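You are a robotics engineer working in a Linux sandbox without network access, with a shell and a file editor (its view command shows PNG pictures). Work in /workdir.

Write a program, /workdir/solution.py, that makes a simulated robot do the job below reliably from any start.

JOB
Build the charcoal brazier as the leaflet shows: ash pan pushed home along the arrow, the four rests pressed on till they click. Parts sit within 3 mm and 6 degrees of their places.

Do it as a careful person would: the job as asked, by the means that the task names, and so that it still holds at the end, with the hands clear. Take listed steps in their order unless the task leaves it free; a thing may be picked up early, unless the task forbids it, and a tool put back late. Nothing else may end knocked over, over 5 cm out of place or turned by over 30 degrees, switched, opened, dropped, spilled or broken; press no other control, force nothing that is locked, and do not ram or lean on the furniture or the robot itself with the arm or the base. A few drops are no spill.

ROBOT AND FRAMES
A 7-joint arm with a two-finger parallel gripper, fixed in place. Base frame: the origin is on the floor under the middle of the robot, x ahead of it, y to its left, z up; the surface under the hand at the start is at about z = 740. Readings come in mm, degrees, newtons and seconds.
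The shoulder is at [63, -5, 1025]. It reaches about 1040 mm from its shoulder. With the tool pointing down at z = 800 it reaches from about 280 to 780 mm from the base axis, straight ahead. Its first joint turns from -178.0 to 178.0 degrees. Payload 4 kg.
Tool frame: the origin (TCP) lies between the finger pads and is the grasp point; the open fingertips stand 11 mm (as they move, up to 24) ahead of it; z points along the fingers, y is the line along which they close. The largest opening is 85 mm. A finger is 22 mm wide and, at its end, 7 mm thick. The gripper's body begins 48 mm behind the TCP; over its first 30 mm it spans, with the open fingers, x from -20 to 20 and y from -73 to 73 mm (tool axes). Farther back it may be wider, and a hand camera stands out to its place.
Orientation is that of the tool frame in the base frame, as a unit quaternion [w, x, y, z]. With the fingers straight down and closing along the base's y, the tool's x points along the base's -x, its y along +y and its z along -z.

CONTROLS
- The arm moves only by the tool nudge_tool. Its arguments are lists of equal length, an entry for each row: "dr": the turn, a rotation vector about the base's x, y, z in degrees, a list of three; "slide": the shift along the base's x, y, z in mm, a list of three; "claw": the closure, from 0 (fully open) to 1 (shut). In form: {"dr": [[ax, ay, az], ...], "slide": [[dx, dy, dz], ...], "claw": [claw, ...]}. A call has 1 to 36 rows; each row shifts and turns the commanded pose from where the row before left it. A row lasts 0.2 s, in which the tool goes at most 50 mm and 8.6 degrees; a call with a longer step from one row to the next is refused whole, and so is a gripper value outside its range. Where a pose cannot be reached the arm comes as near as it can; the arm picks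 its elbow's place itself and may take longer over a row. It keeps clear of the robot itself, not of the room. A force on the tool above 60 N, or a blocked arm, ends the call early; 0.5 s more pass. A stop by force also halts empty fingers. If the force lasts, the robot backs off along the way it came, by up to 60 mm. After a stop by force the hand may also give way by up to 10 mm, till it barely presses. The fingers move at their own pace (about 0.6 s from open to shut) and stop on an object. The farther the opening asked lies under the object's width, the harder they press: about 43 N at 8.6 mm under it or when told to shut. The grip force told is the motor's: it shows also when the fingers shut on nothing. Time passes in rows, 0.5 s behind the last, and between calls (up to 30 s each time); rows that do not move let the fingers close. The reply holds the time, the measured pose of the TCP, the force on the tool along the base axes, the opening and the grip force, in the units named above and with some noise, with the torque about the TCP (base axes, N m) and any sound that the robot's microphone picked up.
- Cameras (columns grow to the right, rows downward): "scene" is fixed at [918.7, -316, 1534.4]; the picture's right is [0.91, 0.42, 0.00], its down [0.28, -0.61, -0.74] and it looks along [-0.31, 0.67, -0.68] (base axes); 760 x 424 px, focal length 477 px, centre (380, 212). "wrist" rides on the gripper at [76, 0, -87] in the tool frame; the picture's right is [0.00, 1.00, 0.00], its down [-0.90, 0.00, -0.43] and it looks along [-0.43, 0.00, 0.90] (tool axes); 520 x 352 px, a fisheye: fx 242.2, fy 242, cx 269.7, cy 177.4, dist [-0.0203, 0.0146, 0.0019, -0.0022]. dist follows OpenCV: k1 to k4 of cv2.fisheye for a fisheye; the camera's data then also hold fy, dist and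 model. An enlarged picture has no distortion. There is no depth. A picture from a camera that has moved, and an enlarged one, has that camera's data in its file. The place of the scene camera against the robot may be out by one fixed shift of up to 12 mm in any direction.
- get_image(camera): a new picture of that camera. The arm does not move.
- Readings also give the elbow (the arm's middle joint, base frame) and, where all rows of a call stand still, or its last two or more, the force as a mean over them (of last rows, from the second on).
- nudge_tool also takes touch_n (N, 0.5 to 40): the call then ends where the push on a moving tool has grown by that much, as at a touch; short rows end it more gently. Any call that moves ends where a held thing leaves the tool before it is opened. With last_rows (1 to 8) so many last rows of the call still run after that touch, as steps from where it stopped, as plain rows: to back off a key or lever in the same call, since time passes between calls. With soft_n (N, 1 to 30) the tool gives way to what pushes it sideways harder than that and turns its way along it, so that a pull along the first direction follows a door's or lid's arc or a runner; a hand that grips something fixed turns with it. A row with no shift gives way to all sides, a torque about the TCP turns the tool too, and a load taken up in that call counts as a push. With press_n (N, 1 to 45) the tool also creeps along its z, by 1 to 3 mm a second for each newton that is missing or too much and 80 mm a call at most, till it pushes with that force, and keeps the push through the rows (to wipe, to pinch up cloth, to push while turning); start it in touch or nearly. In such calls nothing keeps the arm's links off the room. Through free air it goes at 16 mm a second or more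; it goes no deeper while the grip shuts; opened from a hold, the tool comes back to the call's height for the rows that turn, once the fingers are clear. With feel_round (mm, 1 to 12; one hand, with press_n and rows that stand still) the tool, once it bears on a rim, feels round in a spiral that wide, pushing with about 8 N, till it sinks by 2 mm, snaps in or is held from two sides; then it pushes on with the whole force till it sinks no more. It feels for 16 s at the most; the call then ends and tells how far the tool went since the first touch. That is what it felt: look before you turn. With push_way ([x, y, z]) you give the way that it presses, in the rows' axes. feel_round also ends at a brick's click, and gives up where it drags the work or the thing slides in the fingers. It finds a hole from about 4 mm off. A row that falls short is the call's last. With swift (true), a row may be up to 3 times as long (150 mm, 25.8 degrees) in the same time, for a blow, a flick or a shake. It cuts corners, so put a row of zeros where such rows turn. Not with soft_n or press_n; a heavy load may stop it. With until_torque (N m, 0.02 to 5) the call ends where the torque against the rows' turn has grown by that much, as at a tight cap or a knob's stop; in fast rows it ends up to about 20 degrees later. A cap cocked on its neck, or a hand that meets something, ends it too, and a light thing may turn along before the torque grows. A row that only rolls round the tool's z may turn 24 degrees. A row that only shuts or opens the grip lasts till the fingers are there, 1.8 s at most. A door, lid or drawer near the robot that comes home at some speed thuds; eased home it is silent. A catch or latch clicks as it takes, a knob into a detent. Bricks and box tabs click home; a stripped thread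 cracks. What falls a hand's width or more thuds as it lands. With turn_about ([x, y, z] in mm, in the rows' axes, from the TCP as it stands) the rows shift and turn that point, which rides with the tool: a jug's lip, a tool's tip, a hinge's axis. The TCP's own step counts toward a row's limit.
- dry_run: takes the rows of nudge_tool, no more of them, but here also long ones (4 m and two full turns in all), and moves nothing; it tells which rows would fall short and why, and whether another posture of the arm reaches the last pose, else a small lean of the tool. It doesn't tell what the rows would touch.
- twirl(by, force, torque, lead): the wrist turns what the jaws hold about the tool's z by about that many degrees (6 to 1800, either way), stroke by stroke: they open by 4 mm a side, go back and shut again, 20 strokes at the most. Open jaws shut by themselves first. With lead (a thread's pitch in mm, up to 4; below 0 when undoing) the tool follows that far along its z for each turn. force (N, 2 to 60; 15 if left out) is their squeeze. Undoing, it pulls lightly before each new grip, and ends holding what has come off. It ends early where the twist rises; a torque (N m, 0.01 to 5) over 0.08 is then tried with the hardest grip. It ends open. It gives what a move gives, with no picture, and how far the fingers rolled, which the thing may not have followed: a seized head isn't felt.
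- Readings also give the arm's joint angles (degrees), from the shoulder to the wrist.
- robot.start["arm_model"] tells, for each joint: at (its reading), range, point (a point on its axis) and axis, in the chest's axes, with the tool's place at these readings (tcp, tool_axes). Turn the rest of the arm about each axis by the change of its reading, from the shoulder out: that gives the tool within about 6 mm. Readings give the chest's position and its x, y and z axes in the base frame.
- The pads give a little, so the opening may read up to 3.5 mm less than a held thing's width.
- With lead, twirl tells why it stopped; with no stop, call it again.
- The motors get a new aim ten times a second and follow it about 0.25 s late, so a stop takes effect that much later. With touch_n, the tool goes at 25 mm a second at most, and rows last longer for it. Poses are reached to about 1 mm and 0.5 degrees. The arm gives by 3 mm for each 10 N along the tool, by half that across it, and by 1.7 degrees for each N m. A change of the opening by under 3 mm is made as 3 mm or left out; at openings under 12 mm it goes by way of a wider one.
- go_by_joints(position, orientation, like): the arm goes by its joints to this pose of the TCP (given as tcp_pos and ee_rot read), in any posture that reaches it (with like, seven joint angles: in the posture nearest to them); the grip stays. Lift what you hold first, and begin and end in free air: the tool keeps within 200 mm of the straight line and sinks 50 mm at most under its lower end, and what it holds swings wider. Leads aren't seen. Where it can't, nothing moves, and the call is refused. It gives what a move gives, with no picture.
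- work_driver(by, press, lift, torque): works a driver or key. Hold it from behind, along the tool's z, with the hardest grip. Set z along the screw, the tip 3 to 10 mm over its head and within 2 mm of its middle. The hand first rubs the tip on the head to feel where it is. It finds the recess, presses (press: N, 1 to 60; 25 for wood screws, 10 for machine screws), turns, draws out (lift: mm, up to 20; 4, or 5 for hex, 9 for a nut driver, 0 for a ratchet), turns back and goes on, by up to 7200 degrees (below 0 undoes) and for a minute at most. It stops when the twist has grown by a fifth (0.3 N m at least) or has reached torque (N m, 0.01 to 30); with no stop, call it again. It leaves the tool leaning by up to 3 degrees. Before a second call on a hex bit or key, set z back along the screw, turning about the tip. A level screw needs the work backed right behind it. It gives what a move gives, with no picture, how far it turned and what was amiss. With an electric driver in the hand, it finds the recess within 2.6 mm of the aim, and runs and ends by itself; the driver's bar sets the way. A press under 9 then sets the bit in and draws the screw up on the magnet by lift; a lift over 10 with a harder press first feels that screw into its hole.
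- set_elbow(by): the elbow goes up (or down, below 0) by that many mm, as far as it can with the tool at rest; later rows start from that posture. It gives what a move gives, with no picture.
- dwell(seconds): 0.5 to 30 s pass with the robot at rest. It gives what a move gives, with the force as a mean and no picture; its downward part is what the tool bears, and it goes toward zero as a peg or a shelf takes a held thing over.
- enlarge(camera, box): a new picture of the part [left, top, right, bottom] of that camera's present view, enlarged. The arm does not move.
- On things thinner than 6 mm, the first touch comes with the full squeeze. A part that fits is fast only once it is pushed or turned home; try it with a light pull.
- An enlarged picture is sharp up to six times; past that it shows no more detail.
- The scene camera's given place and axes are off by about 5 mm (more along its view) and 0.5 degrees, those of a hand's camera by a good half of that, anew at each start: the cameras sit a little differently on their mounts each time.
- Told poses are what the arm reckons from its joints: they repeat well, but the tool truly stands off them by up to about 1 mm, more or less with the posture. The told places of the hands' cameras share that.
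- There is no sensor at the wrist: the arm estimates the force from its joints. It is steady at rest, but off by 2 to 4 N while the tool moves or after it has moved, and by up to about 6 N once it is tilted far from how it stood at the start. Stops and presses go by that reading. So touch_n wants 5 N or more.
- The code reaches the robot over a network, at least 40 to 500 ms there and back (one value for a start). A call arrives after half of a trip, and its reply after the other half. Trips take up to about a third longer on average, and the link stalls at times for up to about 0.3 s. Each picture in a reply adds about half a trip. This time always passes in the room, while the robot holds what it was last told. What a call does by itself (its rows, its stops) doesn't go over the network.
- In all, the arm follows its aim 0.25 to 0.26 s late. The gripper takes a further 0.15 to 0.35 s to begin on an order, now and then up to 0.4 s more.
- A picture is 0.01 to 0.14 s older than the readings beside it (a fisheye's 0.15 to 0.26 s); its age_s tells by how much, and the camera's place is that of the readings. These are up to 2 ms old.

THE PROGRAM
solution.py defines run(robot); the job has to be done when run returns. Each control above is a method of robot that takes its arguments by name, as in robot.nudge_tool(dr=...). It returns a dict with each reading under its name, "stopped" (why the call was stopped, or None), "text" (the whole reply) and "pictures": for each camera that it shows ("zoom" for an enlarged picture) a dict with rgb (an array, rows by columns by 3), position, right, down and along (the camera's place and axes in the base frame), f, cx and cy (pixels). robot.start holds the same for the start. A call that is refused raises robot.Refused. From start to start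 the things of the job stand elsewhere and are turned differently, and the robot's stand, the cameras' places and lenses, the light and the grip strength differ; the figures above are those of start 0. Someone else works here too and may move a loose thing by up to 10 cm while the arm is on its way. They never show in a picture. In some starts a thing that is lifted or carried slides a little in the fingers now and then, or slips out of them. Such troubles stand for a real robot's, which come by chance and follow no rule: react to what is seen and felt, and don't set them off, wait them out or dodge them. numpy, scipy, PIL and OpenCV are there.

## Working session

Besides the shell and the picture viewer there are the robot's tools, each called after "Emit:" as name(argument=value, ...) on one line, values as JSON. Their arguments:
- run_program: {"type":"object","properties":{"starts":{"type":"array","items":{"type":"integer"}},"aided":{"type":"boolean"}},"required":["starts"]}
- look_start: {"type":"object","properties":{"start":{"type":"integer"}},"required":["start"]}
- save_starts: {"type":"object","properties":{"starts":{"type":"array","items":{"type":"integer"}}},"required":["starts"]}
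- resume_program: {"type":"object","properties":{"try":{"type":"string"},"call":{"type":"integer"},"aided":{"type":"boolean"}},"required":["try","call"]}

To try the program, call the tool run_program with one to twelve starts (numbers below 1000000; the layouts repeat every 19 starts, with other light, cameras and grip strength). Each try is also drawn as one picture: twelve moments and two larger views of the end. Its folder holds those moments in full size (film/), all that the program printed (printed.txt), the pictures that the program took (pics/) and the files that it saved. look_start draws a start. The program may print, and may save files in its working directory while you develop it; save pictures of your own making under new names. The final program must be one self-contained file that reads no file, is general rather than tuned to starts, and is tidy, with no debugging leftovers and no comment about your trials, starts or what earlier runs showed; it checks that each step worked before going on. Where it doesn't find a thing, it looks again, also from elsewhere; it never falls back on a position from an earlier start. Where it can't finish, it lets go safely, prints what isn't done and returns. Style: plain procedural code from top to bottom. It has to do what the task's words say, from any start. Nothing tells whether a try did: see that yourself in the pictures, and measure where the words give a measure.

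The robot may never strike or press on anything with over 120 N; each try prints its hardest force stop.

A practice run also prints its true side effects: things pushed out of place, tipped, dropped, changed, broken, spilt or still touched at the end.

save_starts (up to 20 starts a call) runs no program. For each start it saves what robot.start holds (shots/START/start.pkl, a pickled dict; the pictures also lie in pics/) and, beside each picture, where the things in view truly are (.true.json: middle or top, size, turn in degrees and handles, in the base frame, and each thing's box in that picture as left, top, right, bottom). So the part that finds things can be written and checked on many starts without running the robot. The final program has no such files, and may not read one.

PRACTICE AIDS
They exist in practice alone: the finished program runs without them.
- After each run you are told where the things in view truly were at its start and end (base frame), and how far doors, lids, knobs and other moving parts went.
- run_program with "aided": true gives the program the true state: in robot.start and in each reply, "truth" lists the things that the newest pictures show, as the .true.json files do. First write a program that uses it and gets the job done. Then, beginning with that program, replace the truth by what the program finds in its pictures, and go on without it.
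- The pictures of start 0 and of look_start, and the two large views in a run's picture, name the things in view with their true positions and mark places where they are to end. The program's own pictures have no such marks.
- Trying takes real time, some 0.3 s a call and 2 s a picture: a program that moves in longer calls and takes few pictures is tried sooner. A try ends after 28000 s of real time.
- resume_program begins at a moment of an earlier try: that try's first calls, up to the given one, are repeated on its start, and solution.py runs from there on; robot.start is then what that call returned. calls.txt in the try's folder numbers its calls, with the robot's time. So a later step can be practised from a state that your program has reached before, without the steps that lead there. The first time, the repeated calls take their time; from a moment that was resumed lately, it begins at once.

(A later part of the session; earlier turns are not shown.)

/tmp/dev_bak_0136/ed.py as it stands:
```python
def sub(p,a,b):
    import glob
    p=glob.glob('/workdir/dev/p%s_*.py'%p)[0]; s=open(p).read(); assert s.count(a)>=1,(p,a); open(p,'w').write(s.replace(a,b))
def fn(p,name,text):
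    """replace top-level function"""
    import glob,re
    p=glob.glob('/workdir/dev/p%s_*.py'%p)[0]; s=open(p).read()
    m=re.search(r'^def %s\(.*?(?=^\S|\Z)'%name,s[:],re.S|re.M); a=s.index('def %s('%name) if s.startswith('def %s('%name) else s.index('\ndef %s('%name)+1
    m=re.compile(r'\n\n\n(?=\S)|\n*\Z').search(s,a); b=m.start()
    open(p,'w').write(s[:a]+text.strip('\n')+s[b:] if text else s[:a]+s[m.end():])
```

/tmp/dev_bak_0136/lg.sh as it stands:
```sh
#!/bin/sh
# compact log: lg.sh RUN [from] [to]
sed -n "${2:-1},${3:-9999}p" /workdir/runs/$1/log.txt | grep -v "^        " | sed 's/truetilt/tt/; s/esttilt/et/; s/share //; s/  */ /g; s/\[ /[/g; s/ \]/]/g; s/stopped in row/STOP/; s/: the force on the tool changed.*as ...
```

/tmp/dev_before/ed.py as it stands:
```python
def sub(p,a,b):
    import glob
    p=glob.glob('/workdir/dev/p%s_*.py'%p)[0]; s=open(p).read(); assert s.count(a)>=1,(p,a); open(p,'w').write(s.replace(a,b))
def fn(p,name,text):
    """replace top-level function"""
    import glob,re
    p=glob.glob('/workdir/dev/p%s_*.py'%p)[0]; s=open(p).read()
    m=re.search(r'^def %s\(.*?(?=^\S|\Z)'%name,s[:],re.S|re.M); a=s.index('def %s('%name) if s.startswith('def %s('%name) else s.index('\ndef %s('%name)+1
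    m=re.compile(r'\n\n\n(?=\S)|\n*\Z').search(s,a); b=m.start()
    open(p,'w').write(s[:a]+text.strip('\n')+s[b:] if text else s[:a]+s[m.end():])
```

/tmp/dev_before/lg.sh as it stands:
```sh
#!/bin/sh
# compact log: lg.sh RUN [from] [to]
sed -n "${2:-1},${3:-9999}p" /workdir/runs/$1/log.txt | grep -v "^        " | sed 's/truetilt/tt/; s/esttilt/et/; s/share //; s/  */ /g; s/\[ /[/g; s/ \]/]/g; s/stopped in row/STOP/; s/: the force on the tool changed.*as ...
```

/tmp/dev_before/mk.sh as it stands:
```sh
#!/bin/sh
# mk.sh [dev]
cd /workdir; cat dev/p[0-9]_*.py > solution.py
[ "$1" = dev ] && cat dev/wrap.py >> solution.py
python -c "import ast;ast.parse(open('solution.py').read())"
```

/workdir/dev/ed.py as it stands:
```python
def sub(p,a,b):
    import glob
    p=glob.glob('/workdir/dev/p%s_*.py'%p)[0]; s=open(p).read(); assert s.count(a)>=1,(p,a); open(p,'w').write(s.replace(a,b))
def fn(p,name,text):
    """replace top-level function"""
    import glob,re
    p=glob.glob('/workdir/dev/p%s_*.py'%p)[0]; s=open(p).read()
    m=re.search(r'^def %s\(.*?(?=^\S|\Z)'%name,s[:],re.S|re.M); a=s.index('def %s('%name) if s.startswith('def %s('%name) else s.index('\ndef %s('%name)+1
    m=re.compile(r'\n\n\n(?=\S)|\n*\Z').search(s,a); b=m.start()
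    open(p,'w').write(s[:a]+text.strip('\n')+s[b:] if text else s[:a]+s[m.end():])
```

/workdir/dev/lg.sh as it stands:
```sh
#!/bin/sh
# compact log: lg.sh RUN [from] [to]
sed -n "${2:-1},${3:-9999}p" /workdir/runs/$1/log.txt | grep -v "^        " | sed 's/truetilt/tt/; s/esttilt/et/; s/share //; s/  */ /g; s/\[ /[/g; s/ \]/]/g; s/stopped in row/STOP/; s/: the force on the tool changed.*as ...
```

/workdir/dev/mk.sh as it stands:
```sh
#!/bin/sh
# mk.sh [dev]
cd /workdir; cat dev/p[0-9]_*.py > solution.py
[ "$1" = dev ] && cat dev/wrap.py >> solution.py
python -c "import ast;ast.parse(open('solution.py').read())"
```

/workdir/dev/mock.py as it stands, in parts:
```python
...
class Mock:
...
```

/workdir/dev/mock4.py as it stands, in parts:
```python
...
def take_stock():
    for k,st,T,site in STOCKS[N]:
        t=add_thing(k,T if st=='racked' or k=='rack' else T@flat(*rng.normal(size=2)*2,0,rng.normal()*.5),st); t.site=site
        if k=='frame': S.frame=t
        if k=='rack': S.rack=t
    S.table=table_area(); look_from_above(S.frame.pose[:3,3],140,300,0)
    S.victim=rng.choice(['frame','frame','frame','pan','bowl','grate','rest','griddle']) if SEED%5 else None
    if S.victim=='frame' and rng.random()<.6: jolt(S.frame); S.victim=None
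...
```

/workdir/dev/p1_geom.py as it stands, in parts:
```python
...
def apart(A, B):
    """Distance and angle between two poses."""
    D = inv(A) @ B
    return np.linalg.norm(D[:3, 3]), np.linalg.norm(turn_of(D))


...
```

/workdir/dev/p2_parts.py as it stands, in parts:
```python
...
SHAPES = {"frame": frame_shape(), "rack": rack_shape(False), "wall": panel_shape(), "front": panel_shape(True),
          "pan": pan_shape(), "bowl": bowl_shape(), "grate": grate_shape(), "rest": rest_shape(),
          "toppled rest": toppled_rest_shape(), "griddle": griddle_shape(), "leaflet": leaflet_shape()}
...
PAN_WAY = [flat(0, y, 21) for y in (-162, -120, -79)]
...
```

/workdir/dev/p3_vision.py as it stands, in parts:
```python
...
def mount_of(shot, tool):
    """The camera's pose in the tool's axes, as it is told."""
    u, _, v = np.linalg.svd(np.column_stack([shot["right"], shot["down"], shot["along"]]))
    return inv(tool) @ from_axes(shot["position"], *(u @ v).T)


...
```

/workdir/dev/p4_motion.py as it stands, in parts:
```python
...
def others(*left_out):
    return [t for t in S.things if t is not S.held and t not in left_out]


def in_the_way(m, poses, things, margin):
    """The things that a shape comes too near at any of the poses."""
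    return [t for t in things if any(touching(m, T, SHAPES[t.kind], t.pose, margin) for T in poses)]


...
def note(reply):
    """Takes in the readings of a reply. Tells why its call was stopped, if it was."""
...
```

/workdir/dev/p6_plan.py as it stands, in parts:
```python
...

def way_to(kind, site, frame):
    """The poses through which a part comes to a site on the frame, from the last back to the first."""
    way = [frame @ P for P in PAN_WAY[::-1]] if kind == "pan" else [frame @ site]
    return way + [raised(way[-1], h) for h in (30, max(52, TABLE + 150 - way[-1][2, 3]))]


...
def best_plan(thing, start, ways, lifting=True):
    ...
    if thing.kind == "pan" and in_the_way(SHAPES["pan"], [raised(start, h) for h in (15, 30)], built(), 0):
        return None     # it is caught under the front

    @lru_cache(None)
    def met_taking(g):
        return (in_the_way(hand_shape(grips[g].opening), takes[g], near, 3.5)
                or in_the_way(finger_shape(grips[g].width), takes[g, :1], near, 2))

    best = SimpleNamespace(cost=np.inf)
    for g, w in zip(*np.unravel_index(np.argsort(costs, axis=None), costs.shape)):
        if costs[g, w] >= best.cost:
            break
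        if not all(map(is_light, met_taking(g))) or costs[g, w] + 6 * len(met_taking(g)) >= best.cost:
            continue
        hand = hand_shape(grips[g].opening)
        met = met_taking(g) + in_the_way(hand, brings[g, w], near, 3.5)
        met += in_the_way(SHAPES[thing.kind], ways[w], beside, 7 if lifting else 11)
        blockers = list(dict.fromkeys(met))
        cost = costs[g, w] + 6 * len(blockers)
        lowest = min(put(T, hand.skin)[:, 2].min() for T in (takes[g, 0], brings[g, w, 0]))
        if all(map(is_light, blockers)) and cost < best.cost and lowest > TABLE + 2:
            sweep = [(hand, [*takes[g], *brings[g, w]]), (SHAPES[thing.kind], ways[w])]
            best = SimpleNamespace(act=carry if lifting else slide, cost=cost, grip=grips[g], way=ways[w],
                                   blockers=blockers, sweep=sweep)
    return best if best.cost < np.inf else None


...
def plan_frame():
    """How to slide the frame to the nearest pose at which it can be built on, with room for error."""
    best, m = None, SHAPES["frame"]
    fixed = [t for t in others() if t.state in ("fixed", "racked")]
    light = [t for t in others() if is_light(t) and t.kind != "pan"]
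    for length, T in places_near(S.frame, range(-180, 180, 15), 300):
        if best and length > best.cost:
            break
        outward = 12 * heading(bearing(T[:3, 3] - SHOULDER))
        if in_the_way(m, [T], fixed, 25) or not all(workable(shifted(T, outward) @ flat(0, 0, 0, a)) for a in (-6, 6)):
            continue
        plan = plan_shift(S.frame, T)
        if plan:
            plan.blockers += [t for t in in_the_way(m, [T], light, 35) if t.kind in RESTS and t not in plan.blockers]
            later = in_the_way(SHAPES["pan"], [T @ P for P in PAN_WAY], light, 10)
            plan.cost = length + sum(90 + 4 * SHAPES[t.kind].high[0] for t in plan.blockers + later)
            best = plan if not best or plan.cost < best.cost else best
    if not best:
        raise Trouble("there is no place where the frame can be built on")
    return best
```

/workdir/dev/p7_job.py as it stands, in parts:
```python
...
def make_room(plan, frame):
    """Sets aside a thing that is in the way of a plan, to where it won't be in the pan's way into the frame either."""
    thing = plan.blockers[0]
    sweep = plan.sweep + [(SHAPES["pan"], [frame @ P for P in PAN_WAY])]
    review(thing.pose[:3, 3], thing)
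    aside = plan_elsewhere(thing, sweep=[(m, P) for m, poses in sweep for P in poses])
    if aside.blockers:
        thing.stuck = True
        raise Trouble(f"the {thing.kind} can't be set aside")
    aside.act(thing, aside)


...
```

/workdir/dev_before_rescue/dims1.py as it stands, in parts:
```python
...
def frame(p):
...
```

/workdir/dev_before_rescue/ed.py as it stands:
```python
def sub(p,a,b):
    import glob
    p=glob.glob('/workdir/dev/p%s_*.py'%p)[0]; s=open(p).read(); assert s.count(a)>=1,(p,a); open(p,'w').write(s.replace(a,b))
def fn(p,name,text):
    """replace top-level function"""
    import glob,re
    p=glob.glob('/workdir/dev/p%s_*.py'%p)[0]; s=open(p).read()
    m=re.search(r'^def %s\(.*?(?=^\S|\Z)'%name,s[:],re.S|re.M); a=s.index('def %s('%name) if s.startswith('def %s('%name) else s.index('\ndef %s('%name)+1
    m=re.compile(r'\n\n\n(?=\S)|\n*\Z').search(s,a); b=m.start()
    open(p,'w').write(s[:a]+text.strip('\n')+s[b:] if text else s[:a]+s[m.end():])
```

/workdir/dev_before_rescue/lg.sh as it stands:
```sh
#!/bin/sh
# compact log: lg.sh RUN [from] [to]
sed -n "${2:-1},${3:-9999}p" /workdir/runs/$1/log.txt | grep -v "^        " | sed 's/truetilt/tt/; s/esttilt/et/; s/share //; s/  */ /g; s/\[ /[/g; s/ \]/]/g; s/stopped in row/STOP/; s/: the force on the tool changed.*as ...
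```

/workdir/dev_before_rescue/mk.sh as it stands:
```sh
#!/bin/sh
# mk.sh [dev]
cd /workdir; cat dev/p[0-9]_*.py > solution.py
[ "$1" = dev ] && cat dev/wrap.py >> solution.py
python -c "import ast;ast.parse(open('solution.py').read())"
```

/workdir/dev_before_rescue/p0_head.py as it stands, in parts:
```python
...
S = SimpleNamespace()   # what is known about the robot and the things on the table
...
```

```bash
sleep 500; cat /tmp/a.txt /tmp/b.txt | grep -c ^ok;  cat /tmp/a.txt /tmp/b.txt | grep "FAIL\|\['\|{\|G1[6-9]\|G2" | cut -c1-250; cat /tmp/a.txt /tmp/b.txt | grep " s0 " | sort -t L -k2 -n | cut -c5-120
```

```text
147
ok   L0 s1 cpu 64 [slide frame 100 30°] MOVED-frame(-74,19) [slide frame 125 15°] [carry pan 525 0°] G16   
ok   L10 s1 cpu 34 [slide frame 100 0°] MOVED-pan(-78,45) G16   
ok   L0 s2 cpu 48 [slide frame 100 15°] [carry pan 25 90°] MOVED-griddle(49,-68) G16   
ok   L12 s2 cpu 54 [slide frame 125 75°] [slide bowl 100 0°] MOVED-bowl(78,-4) [slide bowl 150 0°] G16   
ok   L14 s2 cpu 46 [slide frame 100 30°] [slide frame 25 0°] MOVED-rest(-79,11) G16   
ok   L0 s3 cpu 57 [slide frame 100 15°] [carry pan 525 0°] MOVED-bowl(75,-35) G16   
ok   L0 s4 cpu 84 [slide frame 100 15°] MOVED-frame(-9,79) [slide frame 150 60°] G16   
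ok   L14 s4 cpu 51 [slide frame 100 30°] [slide frame 25 0°] MOVED-rest(-62,-51) G16   
ok   L0 s6 cpu 100 MOVED-pan(50,-39) [slide frame 100 30°] [carry pan 550 90°] G16   
ok   L12 s6 cpu 66 [slide frame 125 75°] [slide bowl 100 0°] MOVED-rest(-77,46) G16   
ok   L14 s6 cpu 104 [slide frame 50 45°] MOVED-frame(51,29) [slide frame 50 15°] G16   
ok   L0 s7 cpu 56 MOVED-frame(-6,57) [slide frame 200 45°] [carry pan 25 45°] [carry grate 0 45°] G17   
ok   L6 s7 cpu 84 MOVED-frame(20,-57) [slide frame 0 15°] [slide griddle 25 0°] [slide griddle 25 0°] G16   
ok   L12 s7 cpu 24 MOVED-frame(-53,-58) [slide frame 50 30°] [slide bowl 100 0°] G16   
ok   L14 s7 cpu 50 [slide frame 100 30°] [slide frame 25 0°] MOVED-bowl(64,16) G16   
ok   L6 s8 cpu 95 [slide frame 50 30°] MOVED-frame(29,-66) [slide frame 25 15°] [slide griddle 25 0°] G17   
ok   L1 s1 cpu 21 [slide frame 25 30°] MOVED-pan(67,20) [slide bowl 0 45°] G16   
ok   L3 s1 cpu 59 [slide frame 50 45°] MOVED-frame(21,60) [slide frame 125 15°] [slide bowl 25 0°] G16   
ok   L5 s1 cpu 3 MOVED-frame(74,-41) [slide frame 50 30°] [slide bowl 25 0°] G15 {('wall', 'reach'): 8} ['the wall sits badly in the fingers'] 
ok   L1 s2 cpu 20 [slide frame 25 30°] MOVED-frame(-62,39) [slide frame 50 45°] [slide bowl 0 45°] G16   
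ok   L17 s3 cpu 47 [slide frame 50 45°] MOVED-grate(94,0) G16   
ok   L1 s4 cpu 17 [slide frame 25 30°] [slide bowl 0 45°] MOVED-bowl(-42,69) [slide bowl 50 45°] G16   
ok   L5 s4 cpu 4 MOVED-frame(51,-15) [slide frame 25 30°] [slide bowl 25 0°] G15 {('wall', 'reach'): 6} ['the wall sits badly in the fingers'] 
ok   L17 s6 cpu 52 [slide frame 50 45°] MOVED-bowl(78,-29) G16   
ok   L15 s7 cpu 120 [slide frame 50 30°] MOVED-frame(-16,-56) [slide frame 25 0°] [carry pan 500 45°] G17   
ok   L1 s8 cpu 14 [slide frame 25 30°] [slide bowl 0 45°] MOVED-griddle(40,-33) G16   
ok   L15 s8 cpu 182 MOVED-pan(67,17) [slide frame 50 30°] G16   
ok   L17 s8 cpu 97 MOVED-rest(50,-55) [slide frame 50 45°] G16   
 L0 s0 cpu 67 [slide frame 100 30°] [carry pan 550 90°] G15   
 L1 s0 cpu 19 [slide frame 25 30°] [slide bowl 0 45°] G15   
 L2 s0 cpu 3 G12   
 L3 s0 cpu 7 [slide frame 50 45°] [slide bowl 25 0°] G14   
 L4 s0 cpu 18 [slide frame 50 45°] G13   
 L5 s0 cpu 2 [slide bowl 25 0°] G13   
 L6 s0 cpu 60 [slide frame 50 30°] G14   
 L7 s0 cpu 3 [slide frame 50 0°] G13   
 L8 s0 cpu 5 G13   
 L9 s0 cpu 4 [carry pan 25 45°] G13   
 L10 s0 cpu 53 [slide frame 100 0°] G14   
 L11 s0 cpu 33 [slide frame 75 30°] G14   
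 L12 s0 cpu 71 [slide frame 125 75°] [slide bowl 100 0°] G15   
 L13 s0 cpu 3 [carry pan 0 45°] G13   
 L14 s0 cpu 61 [slide frame 125 30°] G14   
 L15 s0 cpu 104 [slide frame 75 15°] G14   
 L16 s0 cpu 3 [slide frame 25 30°] G13   
 L17 s0 cpu 65 [slide frame 50 45°] G15   
 L18 s0 cpu 3 G12   
```

```bash
cd /workdir && export OMP_NUM_THREADS=1 && kill -- -$(cat /tmp/bash_jobs.1000/a51c16eda7bf/pid); python - <<'EOF'
exec(open('dev/ed.py').read())
sub(6,'''    best = SimpleNamespace(cost=np.inf)
''','''    best, price = SimpleNamespace(cost=np.inf), 6 if lifting else 14    # the price of having to set a thing aside
''')
sub(6,'costs[g, w] + 6 * len(met_taking(g))','costs[g, w] + price * len(met_taking(g))')
sub(6,'cost = costs[g, w] + 6 * len(blockers)','cost = costs[g, w] + price * len(blockers)')
EOF
(timeout 570 python dev/mock4.py "[0,10,14,17]" "[0,3]" > /tmp/a.txt 2>&1 &  timeout 570 python dev/mock4.py "[15,1,6,11]" "[0,3]" > /tmp/b.txt 2>&1; wait); cat /tmp/a.txt /tmp/b.txt | cut -c1-200
```

```text
ok   L0 s0 cpu 55 [slide frame 100 30°] [carry pan 550 90°] G15   
ok   L10 s0 cpu 33 [slide frame 100 0°] G14   
ok   L14 s0 cpu 43 [slide frame 125 30°] G14   
ok   L17 s0 cpu 37 [slide frame 50 45°] G15   
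ok   L0 s3 cpu 41 [slide frame 100 15°] [carry pan 525 0°] MOVED-bowl(75,-35) G16   
ok   L10 s3 cpu 45 [slide frame 100 0°] MOVED-frame(22,51) [slide frame 125 15°] G15   
ok   L14 s3 cpu 34 MOVED-frame(41,49) [slide frame 50 30°] G14   
ok   L17 s3 cpu 44 [slide frame 50 45°] MOVED-grate(94,0) G16   
ok   L15 s0 cpu 71 [slide frame 75 15°] G14   
ok   L1 s0 cpu 15 [slide frame 25 30°] [slide bowl 0 45°] G15   
ok   L6 s0 cpu 36 [slide frame 50 30°] G14   
ok   L11 s0 cpu 19 [slide frame 75 30°] G14   
ok   L15 s3 cpu 73 [slide frame 75 15°] MOVED-bowl(-22,81) G15   
ok   L1 s3 cpu 3 [slide frame 25 30°] [slide bowl 0 45°] MOVED-grate(36,-71) G15   
ok   L6 s3 cpu 58 MOVED-frame(57,-24) [slide frame 50 15°] G14   
ok   L11 s3 cpu 25 MOVED-pan(69,-48) [slide frame 75 45°] G14   
```

```bash
cd /workdir && export OMP_NUM_THREADS=1 && cat > dev/t_pan3.py <<'EOF'
import sys
a=sys.argv[:]; sys.argv=['x','0','0']
exec(open('/workdir/dev/mock4.py').read().split("if __name__=='__main__':\n  for SEED")[0])
N,SEED=0,0
rng=np.random.default_rng(1000*N+SEED); S.things=[]; S.held=None; S.pics=0; S.step='-'; S.log=[]; S.target=None; S.pending=0; S.robot=Mock(N); S.claw=1; note(S.robot.start); S.mount=mount_of(S.lens,S.tool); take_stock()
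pan=next(t for t in S.things if t.kind=='pan')
_ps=plan_shift
def plan_shift(t,T):
    p=_ps(t,T)
    if p and (apart(t.pose,T)[0]<60 or not p.blockers): print('  ',np.round(apart(t.pose,T)),(T-t.pose)[:2,3].round(),'%.1f'%p.cost,[b.kind for b in p.blockers],[u.kind for u in in_the_way(SHAPES["pan"], [T @ P for P in PAN_WAY], others(S.frame), 10)])
    return p
for pan.stuck in (False,True):
    plan=plan_frame(); print(pan.stuck,[t.kind for t in plan.blockers],apart(S.frame.pose,plan.way[0]),plan.cost)
EOF
python dev/t_pan3.py | awk '/^(True|False)/{n=0;print;next} n++<14'
```

```text
   [25. 30.] [  6. -24.] 14.1 ['griddle'] []
   [25. 30.] [ 13. -22.] 14.1 ['griddle'] []
   [50. 30.] [-13. -48.] 28.1 ['griddle', 'pan'] ['pan']
   [50. 30.] [  0. -50.] 28.1 ['griddle', 'pan'] ['pan']
   [50. 30.] [ 13. -48.] 14.1 ['griddle'] ['pan']
False ['pan'] (np.float64(100.00000056475481), np.float64(30.000000000000746)) 440.57142857142856
   [25. 30.] [  6. -24.] 14.1 ['griddle'] []
   [25. 30.] [ 13. -22.] 14.1 ['griddle'] []
   [50. 30.] [ 13. -48.] 14.1 ['griddle'] ['pan']
True ['griddle'] (np.float64(25.00000547596114), np.float64(30.000000000000746)) 554.7714285714286
```

```bash
cd /workdir && export OMP_NUM_THREADS=1 && python - <<'EOF'
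exec(open('dev/ed.py').read())
sub(7,'''    sweep = plan.sweep + [(SHAPES["pan"], [frame @ P for P in PAN_WAY])]
''','''    sweep = plan.sweep + [(SHAPES["pan"], [frame @ P for P in PAN_WAY])] * (thing.kind != "pan")
''')
EOF
(timeout 570 python dev/mock4.py "[0,14]" "[0,1,2,3,6]" > /tmp/a.txt 2>&1 &  timeout 570 python dev/mock4.py "[15,3]" "[0,1,7]" > /tmp/b.txt 2>&1; wait); cat /tmp/a.txt /tmp/b.txt | cut -c1-200
```

```text
ok   L0 s0 cpu 59 [slide frame 100 30°] [carry pan 550 90°] G15   
ok   L14 s0 cpu 58 [slide frame 125 30°] G14   
ok   L0 s1 cpu 62 [slide frame 100 30°] MOVED-frame(-74,19) [slide frame 125 15°] [carry pan 525 0°] G16   
ok   L14 s1 cpu 58 [slide frame 75 45°] MOVED-grate(24,65) G15   
ok   L0 s2 cpu 56 [slide frame 100 15°] [carry pan 25 90°] MOVED-griddle(49,-68) G16   
ok   L14 s2 cpu 55 [slide frame 100 30°] [slide frame 25 0°] MOVED-rest(-79,11) G16   
ok   L0 s3 cpu 50 [slide frame 100 15°] [carry pan 525 0°] MOVED-bowl(75,-35) G16   
ok   L14 s3 cpu 41 MOVED-frame(41,49) [slide frame 50 30°] G14   
ok   L0 s6 cpu 108 MOVED-pan(50,-39) [slide frame 100 30°] [carry pan 550 90°] G16   
ok   L15 s0 cpu 70 [slide frame 75 15°] G14   
ok   L3 s0 cpu 5 [slide frame 50 45°] [slide bowl 25 0°] G14   
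ok   L15 s1 cpu 73 [slide frame 75 15°] MOVED-rest(13,54) G15   
ok   L3 s1 cpu 53 [slide frame 50 45°] MOVED-frame(21,60) [slide frame 125 15°] [slide bowl 25 0°] G16   
ok   L15 s7 cpu 127 [slide frame 50 30°] MOVED-frame(-16,-56) [slide frame 25 0°] [carry pan 500 45°] G17   
ok   L3 s7 cpu 6 [slide frame 50 45°] MOVED-pan(46,-59) [slide bowl 25 0°] G15   
```

```bash
cd /workdir && export OMP_NUM_THREADS=1 && python - <<'EOF'
exec(open('dev/ed.py').read())
sub(6,'sum(90 + 4 * SHAPES[t.kind].high[0] for t in plan.blockers + later)','sum(BOTHER.get(t.kind, 130) for t in plan.blockers + later)')
sub(6,'''def way_to(kind''','''# Setting a thing aside is as much bother as sliding the frame this far.
BOTHER = {"grate": 180, "bowl": 280, "griddle": 280, "pan": 400}


def way_to(kind''')
EOF
(timeout 570 python dev/mock4.py "[0,14]" "[0,1,2,3,6]" > /tmp/a.txt 2>&1 &  timeout 570 python dev/mock4.py "[15,10,17,11]" "[0,7]" > /tmp/b.txt 2>&1; wait); cat /tmp/a.txt /tmp/b.txt | cut -c1-200; dev/mk.sh dev
```

```text
ok   L0 s0 cpu 46 [slide frame 25 30°] G14   
ok   L14 s0 cpu 52 [slide frame 125 30°] G14   
ok   L0 s1 cpu 47 [slide frame 25 30°] MOVED-frame(70,-40) [slide frame 50 30°] G15   
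ok   L14 s1 cpu 70 [slide frame 75 45°] MOVED-grate(24,65) G15   
ok   L0 s2 cpu 44 MOVED-griddle(49,-68) [slide frame 25 30°] G14   
ok   L14 s2 cpu 39 [slide frame 100 30°] [slide frame 25 0°] MOVED-rest(-79,11) G16   
ok   L0 s3 cpu 40 [slide frame 25 30°] MOVED-bowl(75,-35) G15   
ok   L14 s3 cpu 39 MOVED-frame(41,49) [slide frame 50 30°] G14   
ok   L0 s6 cpu 32 [slide frame 25 30°] MOVED-pan(48,-45) G15   
ok   L14 s6 cpu 91 [slide frame 50 45°] MOVED-frame(51,29) [slide frame 50 15°] G16   
ok   L15 s0 cpu 77 [slide frame 50 30°] G14   
ok   L10 s0 cpu 40 [slide frame 100 0°] G14   
ok   L17 s0 cpu 49 [slide frame 50 45°] G15   
ok   L11 s0 cpu 36 [slide frame 75 30°] G14   
ok   L15 s7 cpu 133 [slide frame 50 30°] MOVED-frame(-16,-56) [slide frame 25 30°] G16   
ok   L10 s7 cpu 44 MOVED-frame(61,-37) [slide frame 25 0°] G14   
ok   L17 s7 cpu 44 MOVED-frame(-16,48) [slide frame 75 60°] G15   
ok   L11 s7 cpu 30 MOVED-frame(55,12) [slide frame 100 45°] G14   
```

Emit:
run_program(starts=[90,91,93,95,104,105,106,107])

```text
start 90: the program ran to its end; ended at 1049 s after 586 calls; force stops 0; side effects: none; picture: runs/052_start90/film.png
truly, at the start (base frame, mm): brazier frame middle [340.0, 335.0, 803.0], turned -133.0 degrees; brazier front middle [165.0, 419.0, 793.0], turned -45.0 degrees; brazier wall middle [193.0, 448.0, 793.0], turned -45.0 degrees; brazier wall middle [224.0, 479.0, 793.0], turned -45.0 degrees; brazier wall middle [252.0, 507.0, 793.0], turned -45.0 degrees; ash pan middle [453.0, 166.0, 757.0], turned 51.0 degrees; fire bowl middle [568.0, 606.0, 775.0], turned 113.0 degrees; fire grate middle [575.0, 331.0, 756.0], turned -157.0 degrees; round griddle middle [699.0, 125.0, 760.0], turned 44.0 degrees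; griddle rest middle [153.0, 597.0, 755.0], turned -54.0 degrees; griddle rest middle [376.0, 662.0, 755.0], turned -57.0 degrees; griddle rest middle [134.0, 777.0, 755.0], turned 47.0 degrees; griddle rest middle [574.0, -17.0, 755.0], turned -94.0 degrees
truly, at the end (base frame, mm): brazier frame middle [456.0, 367.0, 803.0], turned -163.0 degrees; brazier front middle [434.0, 439.0, 803.0], turned -163.0 degrees; brazier wall middle [477.0, 294.0, 803.0], turned -163.0 degrees; brazier wall middle [528.0, 389.0, 803.0], turned -73.0 degrees; ash pan middle [449.0, 392.0, 775.0], turned -163.0 degrees; fire bowl middle [457.0, 366.0, 836.0], turned -163.0 degrees; fire grate middle [456.0, 366.0, 820.0], turned -163.0 degrees; round griddle middle [699.0, 125.0, 760.0], turned 44.0 degrees; griddle rest middle [239.0, 605.0, 753.0], turned -150.0 degrees; griddle rest middle [376.0, 662.0, 755.0], turned -57.0 degrees; griddle rest middle [134.0, 777.0, 755.0], turned 47.0 degrees; griddle rest middle [574.0, -17.0, 755.0], turned -94.0 degrees
Trying again: the rest has left the fingers
Trying again: the toppled rest has left the fingers
Trying again: the toppled rest has left the fingers
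Trying again: the toppled rest is not where it was left
Trying again: the toppled rest is not where it was left
Trying again: the toppled rest is not where it was left
Trying again: the toppled rest is not where it was left
Trying again: a pose was not reached
Trying again: a pose was not reached
Trying again: a pose was not reached
Stopped: a pose was not reached. Not done: rest, rest, rest, rest, griddle

start 91: the program ran to its end; ended at 670 s after 440 calls; force stops 0; side effects: none; picture: runs/052_start91/film.png
truly, at the start (base frame, mm): brazier frame middle [436.0, 544.0, 803.0], turned -35.0 degrees; brazier front middle [129.0, 526.0, 793.0], turned -45.0 degrees; brazier wall middle [158.0, 554.0, 793.0], turned -45.0 degrees; brazier wall middle [188.0, 585.0, 793.0], turned -45.0 degrees; brazier wall middle [217.0, 613.0, 793.0], turned -45.0 degrees; ash pan middle [292.0, 362.0, 757.0], turned -159.0 degrees; fire bowl middle [349.0, 770.0, 775.0], turned 129.0 degrees; fire grate middle [594.0, 130.0, 756.0], turned -12.0 degrees; round griddle middle [621.0, 377.0, 760.0], turned -47.0 degrees; griddle rest middle [48.0, 617.0, 755.0], turned -169.0 degrees; griddle rest middle [267.0, 518.0, 755.0], turned 93.0 degrees; griddle rest middle [130.0, 750.0, 755.0], turned -50.0 degrees; griddle rest middle [423.0, 283.0, 755.0], turned -161.0 degrees
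truly, at the end (base frame, mm): brazier frame middle [439.0, 494.0, 803.0], turned -65.0 degrees; brazier wall middle [471.0, 426.0, 803.0], turned -155.0 degrees; ash pan middle [415.0, 483.0, 775.0], turned -65.0 degrees; fire bowl middle [439.0, 493.0, 836.0], turned 115.0 degrees; round griddle middle [438.0, 494.0, 895.0], turned -65.0 degrees; griddle rest middle [476.0, 594.0, 869.0], turned -176.0 degrees; griddle rest middle [402.0, 395.0, 868.0], turned 59.0 degrees; griddle rest middle [339.0, 531.0, 868.0], turned -60.0 degrees; griddle rest middle [538.0, 458.0, 868.0], turned -172.0 degrees
The brazier is built.

start 93: the program ran to its end; ended at 805 s after 501 calls; force stops 0; side effects: none; picture: runs/052_start93/film.png
truly, at the start (base frame, mm): brazier frame middle [589.0, 366.0, 803.0], turned 60.0 degrees; brazier front middle [271.0, 313.0, 793.0], turned -45.0 degrees; brazier wall middle [299.0, 342.0, 793.0], turned -45.0 degrees; brazier wall middle [330.0, 373.0, 793.0], turned -45.0 degrees; brazier wall middle [358.0, 401.0, 793.0], turned -45.0 degrees; ash pan middle [477.0, 163.0, 757.0], turned -92.0 degrees; fire bowl middle [447.0, 620.0, 775.0], turned 157.0 degrees; fire grate middle [678.0, 208.0, 756.0], turned -29.0 degrees; round griddle middle [795.0, 10.0, 760.0], turned -127.0 degrees; griddle rest middle [432.0, 312.0, 755.0], turned -61.0 degrees; griddle rest middle [387.0, 453.0, 755.0], turned 130.0 degrees; griddle rest middle [194.0, 502.0, 755.0], turned 83.0 degrees; griddle rest middle [545.0, 50.0, 755.0], turned -80.0 degrees
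truly, at the end (base frame, mm): brazier frame middle [535.0, 382.0, 803.0], turned 18.0 degrees; brazier front middle [558.0, 312.0, 803.0], turned -162.0 degrees; ash pan middle [545.0, 358.0, 775.0], turned 18.0 degrees; fire bowl middle [534.0, 383.0, 836.0], turned -162.0 degrees; round griddle middle [535.0, 383.0, 894.0], turned -161.0 degrees; griddle rest middle [630.0, 334.0, 868.0], turned -72.0 degrees; griddle rest middle [487.0, 288.0, 868.0], turned 125.0 degrees; griddle rest middle [583.0, 477.0, 868.0], turned 69.0 degrees; griddle rest middle [440.0, 430.0, 868.0], turned -92.0 degrees
The brazier is built.

start 95: the program ran to its end; ended at 675 s after 425 calls; force stops 0; side effects: none; picture: runs/052_start95/film.png
truly, at the start (base frame, mm): brazier frame middle [604.0, 405.0, 803.0], turned -129.0 degrees; brazier front middle [235.0, 419.0, 793.0], turned -45.0 degrees; brazier wall middle [264.0, 448.0, 793.0], turned -45.0 degrees; brazier wall middle [295.0, 479.0, 793.0], turned -45.0 degrees; brazier wall middle [323.0, 507.0, 793.0], turned -45.0 degrees; ash pan middle [436.0, 265.0, 757.0], turned -163.0 degrees; fire bowl middle [486.0, 707.0, 775.0], turned 108.0 degrees; fire grate middle [675.0, 39.0, 756.0], turned 53.0 degrees; round griddle middle [760.0, 220.0, 760.0], turned -64.0 degrees; griddle rest middle [278.0, 682.0, 755.0], turned 168.0 degrees; griddle rest middle [228.0, 644.0, 755.0], turned -14.0 degrees; griddle rest middle [434.0, 497.0, 755.0], turned -117.0 degrees; griddle rest middle [558.0, 94.0, 755.0], turned 9.0 degrees
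truly, at the end (base frame, mm): brazier frame middle [614.0, 375.0, 803.0], turned -103.0 degrees; brazier front middle [542.0, 391.0, 803.0], turned -103.0 degrees; ash pan middle [589.0, 382.0, 775.0], turned -103.0 degrees; fire bowl middle [615.0, 374.0, 836.0], turned 77.0 degrees; round griddle middle [616.0, 376.0, 894.0], turned -102.0 degrees; griddle rest middle [558.0, 465.0, 868.0], turned 155.0 degrees; griddle rest middle [524.0, 319.0, 868.0], turned -26.0 degrees; griddle rest middle [704.0, 432.0, 868.0], turned -129.0 degrees; griddle rest middle [671.0, 285.0, 868.0], turned 7.0 degrees
The brazier is built.

start 104: the program ran to its end; ended at 667 s after 405 calls; force stops 0; side effects: none; picture: runs/052_start104/film.png
truly, at the start (base frame, mm): brazier frame middle [610.0, -64.0, 803.0], turned -79.0 degrees; brazier front middle [363.0, 180.0, 793.0], turned -90.0 degrees; brazier wall middle [403.0, 180.0, 793.0], turned -90.0 degrees; brazier wall middle [447.0, 180.0, 793.0], turned -90.0 degrees; brazier wall middle [487.0, 180.0, 793.0], turned -90.0 degrees; ash pan middle [408.0, -121.0, 757.0], turned 92.0 degrees; fire bowl middle [716.0, 150.0, 775.0], turned 3.0 degrees; fire grate middle [472.0, -247.0, 756.0], turned -89.0 degrees; round griddle middle [579.0, -414.0, 760.0], turned 173.0 degrees; griddle rest middle [604.0, 335.0, 755.0], turned -41.0 degrees; griddle rest middle [570.0, 143.0, 755.0], turned 32.0 degrees; griddle rest middle [504.0, 349.0, 755.0], turned -125.0 degrees; griddle rest middle [412.0, -514.0, 755.0], turned 155.0 degrees
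truly, at the end (base frame, mm): brazier frame middle [610.0, -64.0, 803.0], turned -79.0 degrees; brazier front middle [536.0, -78.0, 803.0], turned 101.0 degrees; brazier wall middle [595.0, 11.0, 803.0], turned -169.0 degrees; ash pan middle [584.0, -69.0, 775.0], turned -79.0 degrees; fire bowl middle [611.0, -64.0, 836.0], turned -79.0 degrees; fire grate middle [610.0, -64.0, 820.0], turned -79.0 degrees; round griddle middle [611.0, -64.0, 894.0], turned -79.0 degrees; griddle rest middle [521.0, -5.0, 868.0], turned -27.0 degrees; griddle rest middle [698.0, -122.0, 868.0], turned 42.0 degrees; griddle rest middle [551.0, -152.0, 868.0], turned -112.0 degrees; griddle rest middle [668.0, 25.0, 868.0], turned 173.0 degrees; charcoal brazier leaflet middle [869.0, -291.0, 873.0], turned -89.0 degrees
The brazier is built.

start 105: the program ran to its end; ended at 792 s after 454 calls; force stops 0; side effects: none; picture: runs/052_start105/film.png
truly, at the start (base frame, mm): brazier frame middle [404.0, 259.0, 803.0], turned -144.0 degrees; brazier front middle [200.0, 384.0, 793.0], turned -45.0 degrees; brazier wall middle [229.0, 412.0, 793.0], turned -45.0 degrees; brazier wall middle [259.0, 443.0, 793.0], turned -45.0 degrees; brazier wall middle [288.0, 472.0, 793.0], turned -45.0 degrees; ash pan middle [632.0, 339.0, 757.0], turned -97.0 degrees; fire bowl middle [477.0, 549.0, 775.0], turned -156.0 degrees; fire grate middle [553.0, 41.0, 756.0], turned -43.0 degrees; round griddle middle [788.0, 104.0, 760.0], turned 3.0 degrees; griddle rest middle [193.0, 574.0, 755.0], turned 50.0 degrees; griddle rest middle [323.0, 704.0, 755.0], turned -150.0 degrees; griddle rest middle [87.0, 497.0, 755.0], turned -174.0 degrees; griddle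 rest middle [601.0, 165.0, 755.0], turned -167.0 degrees
truly, at the end (base frame, mm): brazier frame middle [476.0, 205.0, 803.0], turned -145.0 degrees; brazier wall middle [519.0, 143.0, 803.0], turned -145.0 degrees; ash pan middle [460.0, 226.0, 775.0], turned -145.0 degrees; fire bowl middle [476.0, 206.0, 836.0], turned -144.0 degrees; round griddle middle [478.0, 204.0, 894.0], turned 36.0 degrees; griddle rest middle [580.0, 187.0, 868.0], turned 50.0 degrees; griddle rest middle [371.0, 222.0, 868.0], turned -142.0 degrees; griddle rest middle [493.0, 309.0, 868.0], turned -169.0 degrees; griddle rest middle [458.0, 100.0, 868.0], turned -158.0 degrees
The brazier is built.

start 106: the program ran to its end; ended at 875 s after 456 calls; force stops 0; side effects: none; picture: runs/052_start106/film.png
truly, at the start (base frame, mm): brazier frame middle [600.0, 202.0, 803.0], turned 133.0 degrees; brazier front middle [342.0, 243.0, 793.0], turned -45.0 degrees; brazier wall middle [370.0, 271.0, 793.0], turned -45.0 degrees; brazier wall middle [401.0, 302.0, 793.0], turned -45.0 degrees; brazier wall middle [429.0, 330.0, 793.0], turned -45.0 degrees; ash pan middle [655.0, -10.0, 757.0], turned -41.0 degrees; fire bowl middle [555.0, 480.0, 775.0], turned -139.0 degrees; fire grate middle [815.0, 155.0, 756.0], turned -54.0 degrees; round griddle middle [939.0, -65.0, 760.0], turned 92.0 degrees; griddle rest middle [299.0, 380.0, 755.0], turned 149.0 degrees; griddle rest middle [234.0, 326.0, 755.0], turned 144.0 degrees; griddle rest middle [445.0, 168.0, 755.0], turned 73.0 degrees; griddle rest middle [758.0, -187.0, 755.0], turned 39.0 degrees
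truly, at the end (base frame, mm): brazier frame middle [599.0, 128.0, 803.0], turned 177.0 degrees; brazier wall middle [595.0, 54.0, 803.0], turned -3.0 degrees; brazier wall middle [673.0, 124.0, 803.0], turned -93.0 degrees; ash pan middle [600.0, 155.0, 775.0], turned 177.0 degrees; fire bowl middle [598.0, 127.0, 836.0], turned 177.0 degrees; round griddle middle [600.0, 128.0, 894.0], turned 176.0 degrees; griddle rest middle [520.0, 57.0, 868.0], turned 141.0 degrees; griddle rest middle [670.0, 49.0, 868.0], turned 140.0 degrees; griddle rest middle [678.0, 199.0, 868.0], turned 68.0 degrees; griddle rest middle [528.0, 207.0, 868.0], turned 35.0 degrees
Trying again: the grate has left the fingers
The brazier is built.

start 107: the program ran to its end; ended at 901 s after 537 calls; force stops 0; side effects: none; picture: runs/052_start107/film.png
truly, at the start (base frame, mm): brazier frame middle [431.0, 574.0, 803.0], turned 108.0 degrees; brazier front middle [94.0, 490.0, 793.0], turned -45.0 degrees; brazier wall middle [122.0, 518.0, 793.0], turned -45.0 degrees; brazier wall middle [153.0, 549.0, 793.0], turned -45.0 degrees; brazier wall middle [181.0, 578.0, 793.0], turned -45.0 degrees; ash pan middle [354.0, 271.0, 757.0], turned 138.0 degrees; fire bowl middle [359.0, 862.0, 775.0], turned 52.0 degrees; fire grate middle [538.0, 373.0, 756.0], turned -163.0 degrees; round griddle middle [737.0, 169.0, 760.0], turned -54.0 degrees; griddle rest middle [155.0, 675.0, 755.0], turned -79.0 degrees; griddle rest middle [246.0, 386.0, 755.0], turned -151.0 degrees; griddle rest middle [66.0, 702.0, 755.0], turned 31.0 degrees; griddle rest middle [546.0, 235.0, 755.0], turned -51.0 degrees
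truly, at the end (base frame, mm): brazier frame middle [375.0, 464.0, 803.0], turned 48.0 degrees; brazier front middle [431.0, 414.0, 803.0], turned -132.0 degrees; brazier wall middle [325.0, 408.0, 803.0], turned -42.0 degrees; ash pan middle [394.0, 446.0, 775.0], turned 48.0 degrees; fire bowl middle [375.0, 464.0, 836.0], turned 48.0 degrees; round griddle middle [376.0, 463.0, 894.0], turned 48.0 degrees; griddle rest middle [380.0, 358.0, 868.0], turned -92.0 degrees; griddle rest middle [480.0, 469.0, 868.0], turned 163.0 degrees; griddle rest middle [269.0, 458.0, 868.0], turned 19.0 degrees; griddle rest middle [369.0, 570.0, 867.0], turned 161.0 degrees
Trying again: the bowl has left the fingers
Trying again: the rest has left the fingers
The brazier is built.
```

```bash
cd /workdir; dev/lg.sh 052_start90 | awk '/======== rest/{f=1} f' | grep -v "confirm .* True\|feel short -\?[0-2]\.\|recover #\|rows .*touch [0-9.]* $" | cut -c1-160 | head -90; for r in 106 107; do dev/lg.sh 052_start$r | grep -B3 -A4 "!!" | grep -v "recover\|install" | cut -c1-150; done
```

```text
 514 install ======== rest #280
 519 confirm rest False pic56 [0.41] -
 519 spot rest True pic56 [0.53, 0.52] -
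 526 spot rest True pic57 [0.87, 0.88] -
 532 grasp rest True gap 25.7 lean 0 j1-az -9 j2 58 j7 -34 F 32
 535 gauge pic58 [0.73, 0.74] moved [-0.9 -0. 0.3 -0.2 -0.7 0.1] - 
 538 #296 rows 13 tcp [392.4 441.6 917.1] F [-1.3 1.4 1.1] gap 0.0 touch None STOP 8: the held thing left the tool; the commande thud
 540 !! move #296 the rest has left the fingers
 542 install ======== rest #297
 542 find_fallen #297 pic59
 553 spot toppled rest True pic61 [0.4, 0.52, 0.19] -
 570 settle toppled rest loose pic64 [0.25, 0.17, 0.73] at [357.6 496.1 753.] -
 582 find_fallen toppled rest loose -
 582 shift #318 toppled rest carry 75mm 90deg blockers []
 622 spot toppled rest True pic66 [0.18, 0.18, 0.65] -
 629 grasp toppled rest True gap 30.7 lean 0 j1-az -12 j2 56 j7 2 F 32
 632 gauge pic67 [0.74, 0.75] moved [-0.7 0.5 0.2 -1.1 -0.1 -0.2] - 
 632 set_down #330
 649 install ======== rest #336
 649 shift #336 toppled rest carry 17mm 110deg blockers []
 661 spot toppled rest True pic68 [0.23, 0.2, 0.7] -
 667 grasp toppled rest True gap 25.1 lean 50 j1-az 14 j2 54 j7 -22 F 32
 670 gauge pic69 [0.7, 0.72] moved [-1.3 -0.1 0.9 -0.3 0. 0.4] - 
 670 set_down #348
 670 #349 rows 7 tcp [313.9 542.9 917.8] F [0.1 4.4 -3.2] gap 0.0 touch None STOP 7: the held thing left the tool; the commande thud
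 673 !! move #349 the toppled rest has left the fingers
 674 install ======== rest #350
 674 find_fallen #350 pic70
 687 spot toppled rest True pic72 [0.43, 0.48, 0.67] -
 703 settle toppled rest loose pic75 [0.0, 0.35, 0.65] at [319. 558.2 753.] -
 717 find_fallen toppled rest loose -
 717 shift #371 toppled rest carry 17mm 110deg blockers []
 728 spot toppled rest True pic77 [0.12, 0.22, 0.69] -
 735 grasp toppled rest True gap 25.1 lean 50 j1-az 29 j2 62 j7 -41 F 32
 738 gauge pic78 [0.73, 0.73] moved [0.2 0. -0.1 0.4 -0.1 -0.5] - 
 738 set_down #382
 740 #384 rows 17 tcp [311.4 560.3 927.9] F [-0.7 1.2 2.5] gap 0.0 touch None STOP 13: the held thing left the tool; the command thud
 743 !! move #384 the toppled rest has left the fingers
 745 install ======== rest #385
 745 find_fallen #385 pic79
 745 #386 REACH [106.5, 68.8, 104.2, 68.9, 99.5, -102.6, -175.4] , approached as far as the arm can: row 14 (row 14: joint 7 at its end (1 is at the shoulder); 
 749 #387 REACH [105.2, 75.0, 115.3, 69.4, 90.0, -110.6, -175.0] , approached as far as the arm can: row 2 (row 2: joint 7 at its end (1 is at the shoulder); sh
 751 #390 REACH [105.2, 74.9, 115.2, 69.4, 90.0, -110.6, -175.0] , approached as far as the arm can: row 1 (row 1: joint 7 at its end (1 is at the shoulder); sh
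 753 #391 REACH [105.3, 75.0, 115.2, 69.5, 90.1, -110.6, -175.4] , approached as far as the arm can: row 1 (row 1: joint 7 at its end (1 is at the shoulder); sh
 755 #394 REACH [105.5, 75.0, 115.3, 69.8, 90.2, -110.6, -175.3] , approached as far as the arm can: row 1 (row 1: joint 7 at its end (1 is at the shoulder); sh
 756 #395 REACH [105.3, 75.0, 115.2, 69.1, 90.4, -110.8, -175.7] , approached as far as the arm can: row 1 (row 1: joint 7 at its end (1 is at the shoulder); sh
 758 spot toppled rest True pic81 [0.49, 0.46, 0.0] -
 758 #398 REACH [105.8, 75.1, 115.2, 69.4, 90.5, -110.8, -175.8] , approached as far as the arm can: row 2 (row 2: joint 7 at its end (1 is at the shoulder); sh
 762 #399 REACH [106.4, 75.3, 115.4, 70.0, 90.7, -110.5, -175.3] , approached as far as the arm can: row 2 (row 2: joint 7 at its end (1 is at the shoulder); sh
 765 #402 REACH [106.8, 75.5, 115.4, 70.5, 90.8, -110.5, -175.2] , approached as far as the arm can: row 2 (row 2: joint 7 at its end (1 is at the shoulder); sh
 766 #403 REACH [107.3, 75.6, 115.5, 71.4, 90.7, -110.1, -175.4] , approached as far as the arm can: row 2 (row 2: joint 7 at its end (1 is at the shoulder); sh
 769 #406 REACH [107.3, 75.6, 115.5, 71.3, 90.7, -110.1, -175.4] , approached as far as the arm can: row 2 (row 2: joint 7 at its end (1 is at the shoulder); sh
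 770 #407 REACH [107.3, 75.7, 115.4, 70.9, 90.9, -110.3, -175.3] , approached as far as the arm can: row 2 (row 2: joint 7 at its end (1 is at the shoulder); sh
 773 settle toppled rest astray pic84 [0.0, 0.0, 0.53] at [220. 604.6 761.7] -
 773 #410 REACH [107.5, 76.0, 115.9, 71.3, 90.5, -110.7, -175.2] , approached as far as the arm can: row 2 (row 2: joint 7 at its end (1 is at the shoulder); sh
 782 #411 REACH [108.2, 75.6, 115.1, 71.7, 91.8, -109.6, -175.5] , approached as far as the arm can: row 2 (row 2: joint 7 at its end (1 is at the shoulder); sh
 784 find_fallen toppled rest astray -
 784 shift #413 toppled rest carry 29mm 11deg blockers []
 789 #415 REACH [108.2, 75.6, 115.1, 71.6, 91.8, -109.6, -175.5] , approached as far as the arm can: row 1 (row 1: joint 7 at its end (1 is at the shoulder); sh
 790 #416 REACH [107.9, 76.8, 116.9, 71.9, 90.1, -110.9, -175.6] , approached as far as the arm can: row 1 (row 1: joint 7 at its end (1 is at the shoulder); sh
 792 confirm toppled rest False pic86 [0.38] -
 792 !! grasp #418 the toppled rest is not where it was left
 792 install ======== rest #418
 792 find_fallen #418 pic87
 792 #419 REACH [107.8, 77.6, 118.3, 72.2, 89.0, -112.1, -175.5] , approached as far as the arm can: row 1 (row 1: joint 7 at its end (1 is at the shoulder); sh
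 794 #420 REACH [107.8, 77.5, 118.3, 72.2, 89.0, -112.1, -175.5] , approached as far as the arm can: row 1 (row 1: joint 7 at its end (1 is at the shoulder); sh
 796 #423 REACH [107.8, 77.5, 118.3, 72.2, 89.0, -112.1, -175.5] , approached as far as the arm can: row 2 (row 2: joint 7 at its end (1 is at the shoulder); sh
 798 #424 REACH [107.8, 77.5, 118.3, 72.2, 89.0, -112.1, -175.5] , approached as far as the arm can: row 2 (row 2: joint 7 at its end (1 is at the shoulder); sh
 800 #427 REACH [107.8, 77.5, 118.3, 72.2, 89.0, -112.1, -175.5] , approached as far as the arm can: row 2 (row 2: joint 7 at its end (1 is at the shoulder); sh
 802 #428 REACH [107.8, 77.5, 118.3, 72.2, 89.0, -112.1, -175.5] , approached as far as the arm can: row 2 (row 2: joint 7 at its end (1 is at the shoulder); sh
 804 spot toppled rest True pic89 [0.5, 0.48, 0.49] -
 804 #431 REACH [107.8, 77.5, 118.3, 72.2, 89.0, -112.1, -175.5] , approached as far as the arm can: row 1 (row 1: joint 7 at its end (1 is at the shoulder); sh
 808 #432 REACH [107.8, 77.5, 118.3, 72.2, 89.0, -112.1, -175.5] , approached as far as the arm can: row 1 (row 1: joint 7 at its end (1 is at the shoulder); sh
 810 #435 REACH [107.8, 77.5, 118.3, 72.2, 89.0, -112.1, -175.5] , approached as far as the arm can: row 1 (row 1: joint 7 at its end (1 is at the shoulder); sh
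 812 #436 REACH [107.8, 77.5, 118.3, 72.2, 89.0, -112.1, -175.5] , approached as far as the arm can: row 1 (row 1: joint 7 at its end (1 is at the shoulder); sh
 814 #439 REACH [108.1, 77.0, 117.2, 72.4, 90.0, -111.2, -175.3] , approached as far as the arm can: row 2 (row 2: joint 7 at its end (1 is at the shoulder); sh
 816 #440 REACH [108.1, 77.0, 117.2, 72.4, 90.0, -111.2, -175.3] , approached as far as the arm can: row 2 (row 2: joint 7 at its end (1 is at the shoulder); sh
 818 settle toppled rest astray pic92 [0.0, 0.0, 0.53] at [219.3 604.7 759.9] -
 818 #443 REACH [108.1, 77.0, 117.2, 72.4, 90.0, -111.2, -175.3] , approached as far as the arm can: row 2 (row 2: joint 7 at its end (1 is at the shoulder); sh
 828 #444 REACH [108.1, 77.0, 117.2, 72.4, 90.0, -111.2, -175.3] , approached as far as the arm can: row 2 (row 2: joint 7 at its end (1 is at the shoulder); sh
 830 find_fallen toppled rest astray -
 830 shift #446 toppled rest carry 28mm 10deg blockers []
 835 #448 REACH [108.3, 77.1, 117.2, 72.5, 90.0, -111.1, -175.3] , approached as far as the arm can: row 1 (row 1: joint 7 at its end (1 is at the shoulder); sh
 836 #449 REACH [108.2, 77.1, 117.2, 72.5, 90.0, -111.2, -175.3] , approached as far as the arm can: row 1 (row 1: joint 7 at its end (1 is at the shoulder); sh
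 838 confirm toppled rest False pic94 [0.34] -
 838 !! grasp #451 the toppled rest is not where it was left
 838 install ======== rest #451
 838 find_fallen #451 pic95
 838 #452 REACH [108.2, 77.1, 117.2, 72.5, 90.0, -111.2, -175.3] , approached as far as the arm can: row 1 (row 1: joint 7 at its end (1 is at the shoulder); sh
 840 #453 REACH [108.2, 77.1, 117.2, 72.5, 90.0, -111.2, -175.3] , approached as far as the arm can: row 1 (row 1: joint 7 at its end (1 is at the shoulder); sh
 518 gauge pic51 [0.82, 0.82] moved [-0.9 -0.2 0.5 0.6 0.4 0.1] - 
 518 line_up #262
 518 #263 rows 7 tcp [808.9 153.8 870.7] F [-2.8 0.7 2.2] gap 0.0 touch None STOP 4: the held thing left the tool; the commande 
 520 !! move #263 the grate has left the fingers
 524 find_fallen #265 pic52
 535 confirm frame True pic54 [0.69] -
 448 gauge pic49 [0.78, 0.78] moved [-1.3 0.5 0.8 1.6 0.2 0.2] - 
 448 line_up #259
 448 #260 rows 7 tcp [269.3 699.9 938.5] F [-1.6 0.4 -0.3] gap 0.0 touch None STOP 5: the held thing left the tool; the commande 
 450 !! move #260 the bowl has left the fingers
 452 find_fallen #261 pic50
 485 settle bowl loose pic55 0.87 at [291.8 749.9 775.] -
--
 607 grasp rest True gap 25.1 lean 0 j1-az 2 j2 49 j7 38 F 26
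 610 gauge pic72 [0.79, 0.79] moved [-0.6 -0.1 -0.8 -0.4 0.8 0.2] - 
 610 #358 rows 7 tcp [547. 234.6 916.] F [-1. -0.8 -1.5] gap 0.0 touch None STOP 7: the held thing left the tool; the commande thud
 612 !! move #358 the rest has left the fingers
 614 find_fallen #359 pic73
 625 spot toppled rest True pic75 [0.38, 0.46, 0.07] -
```

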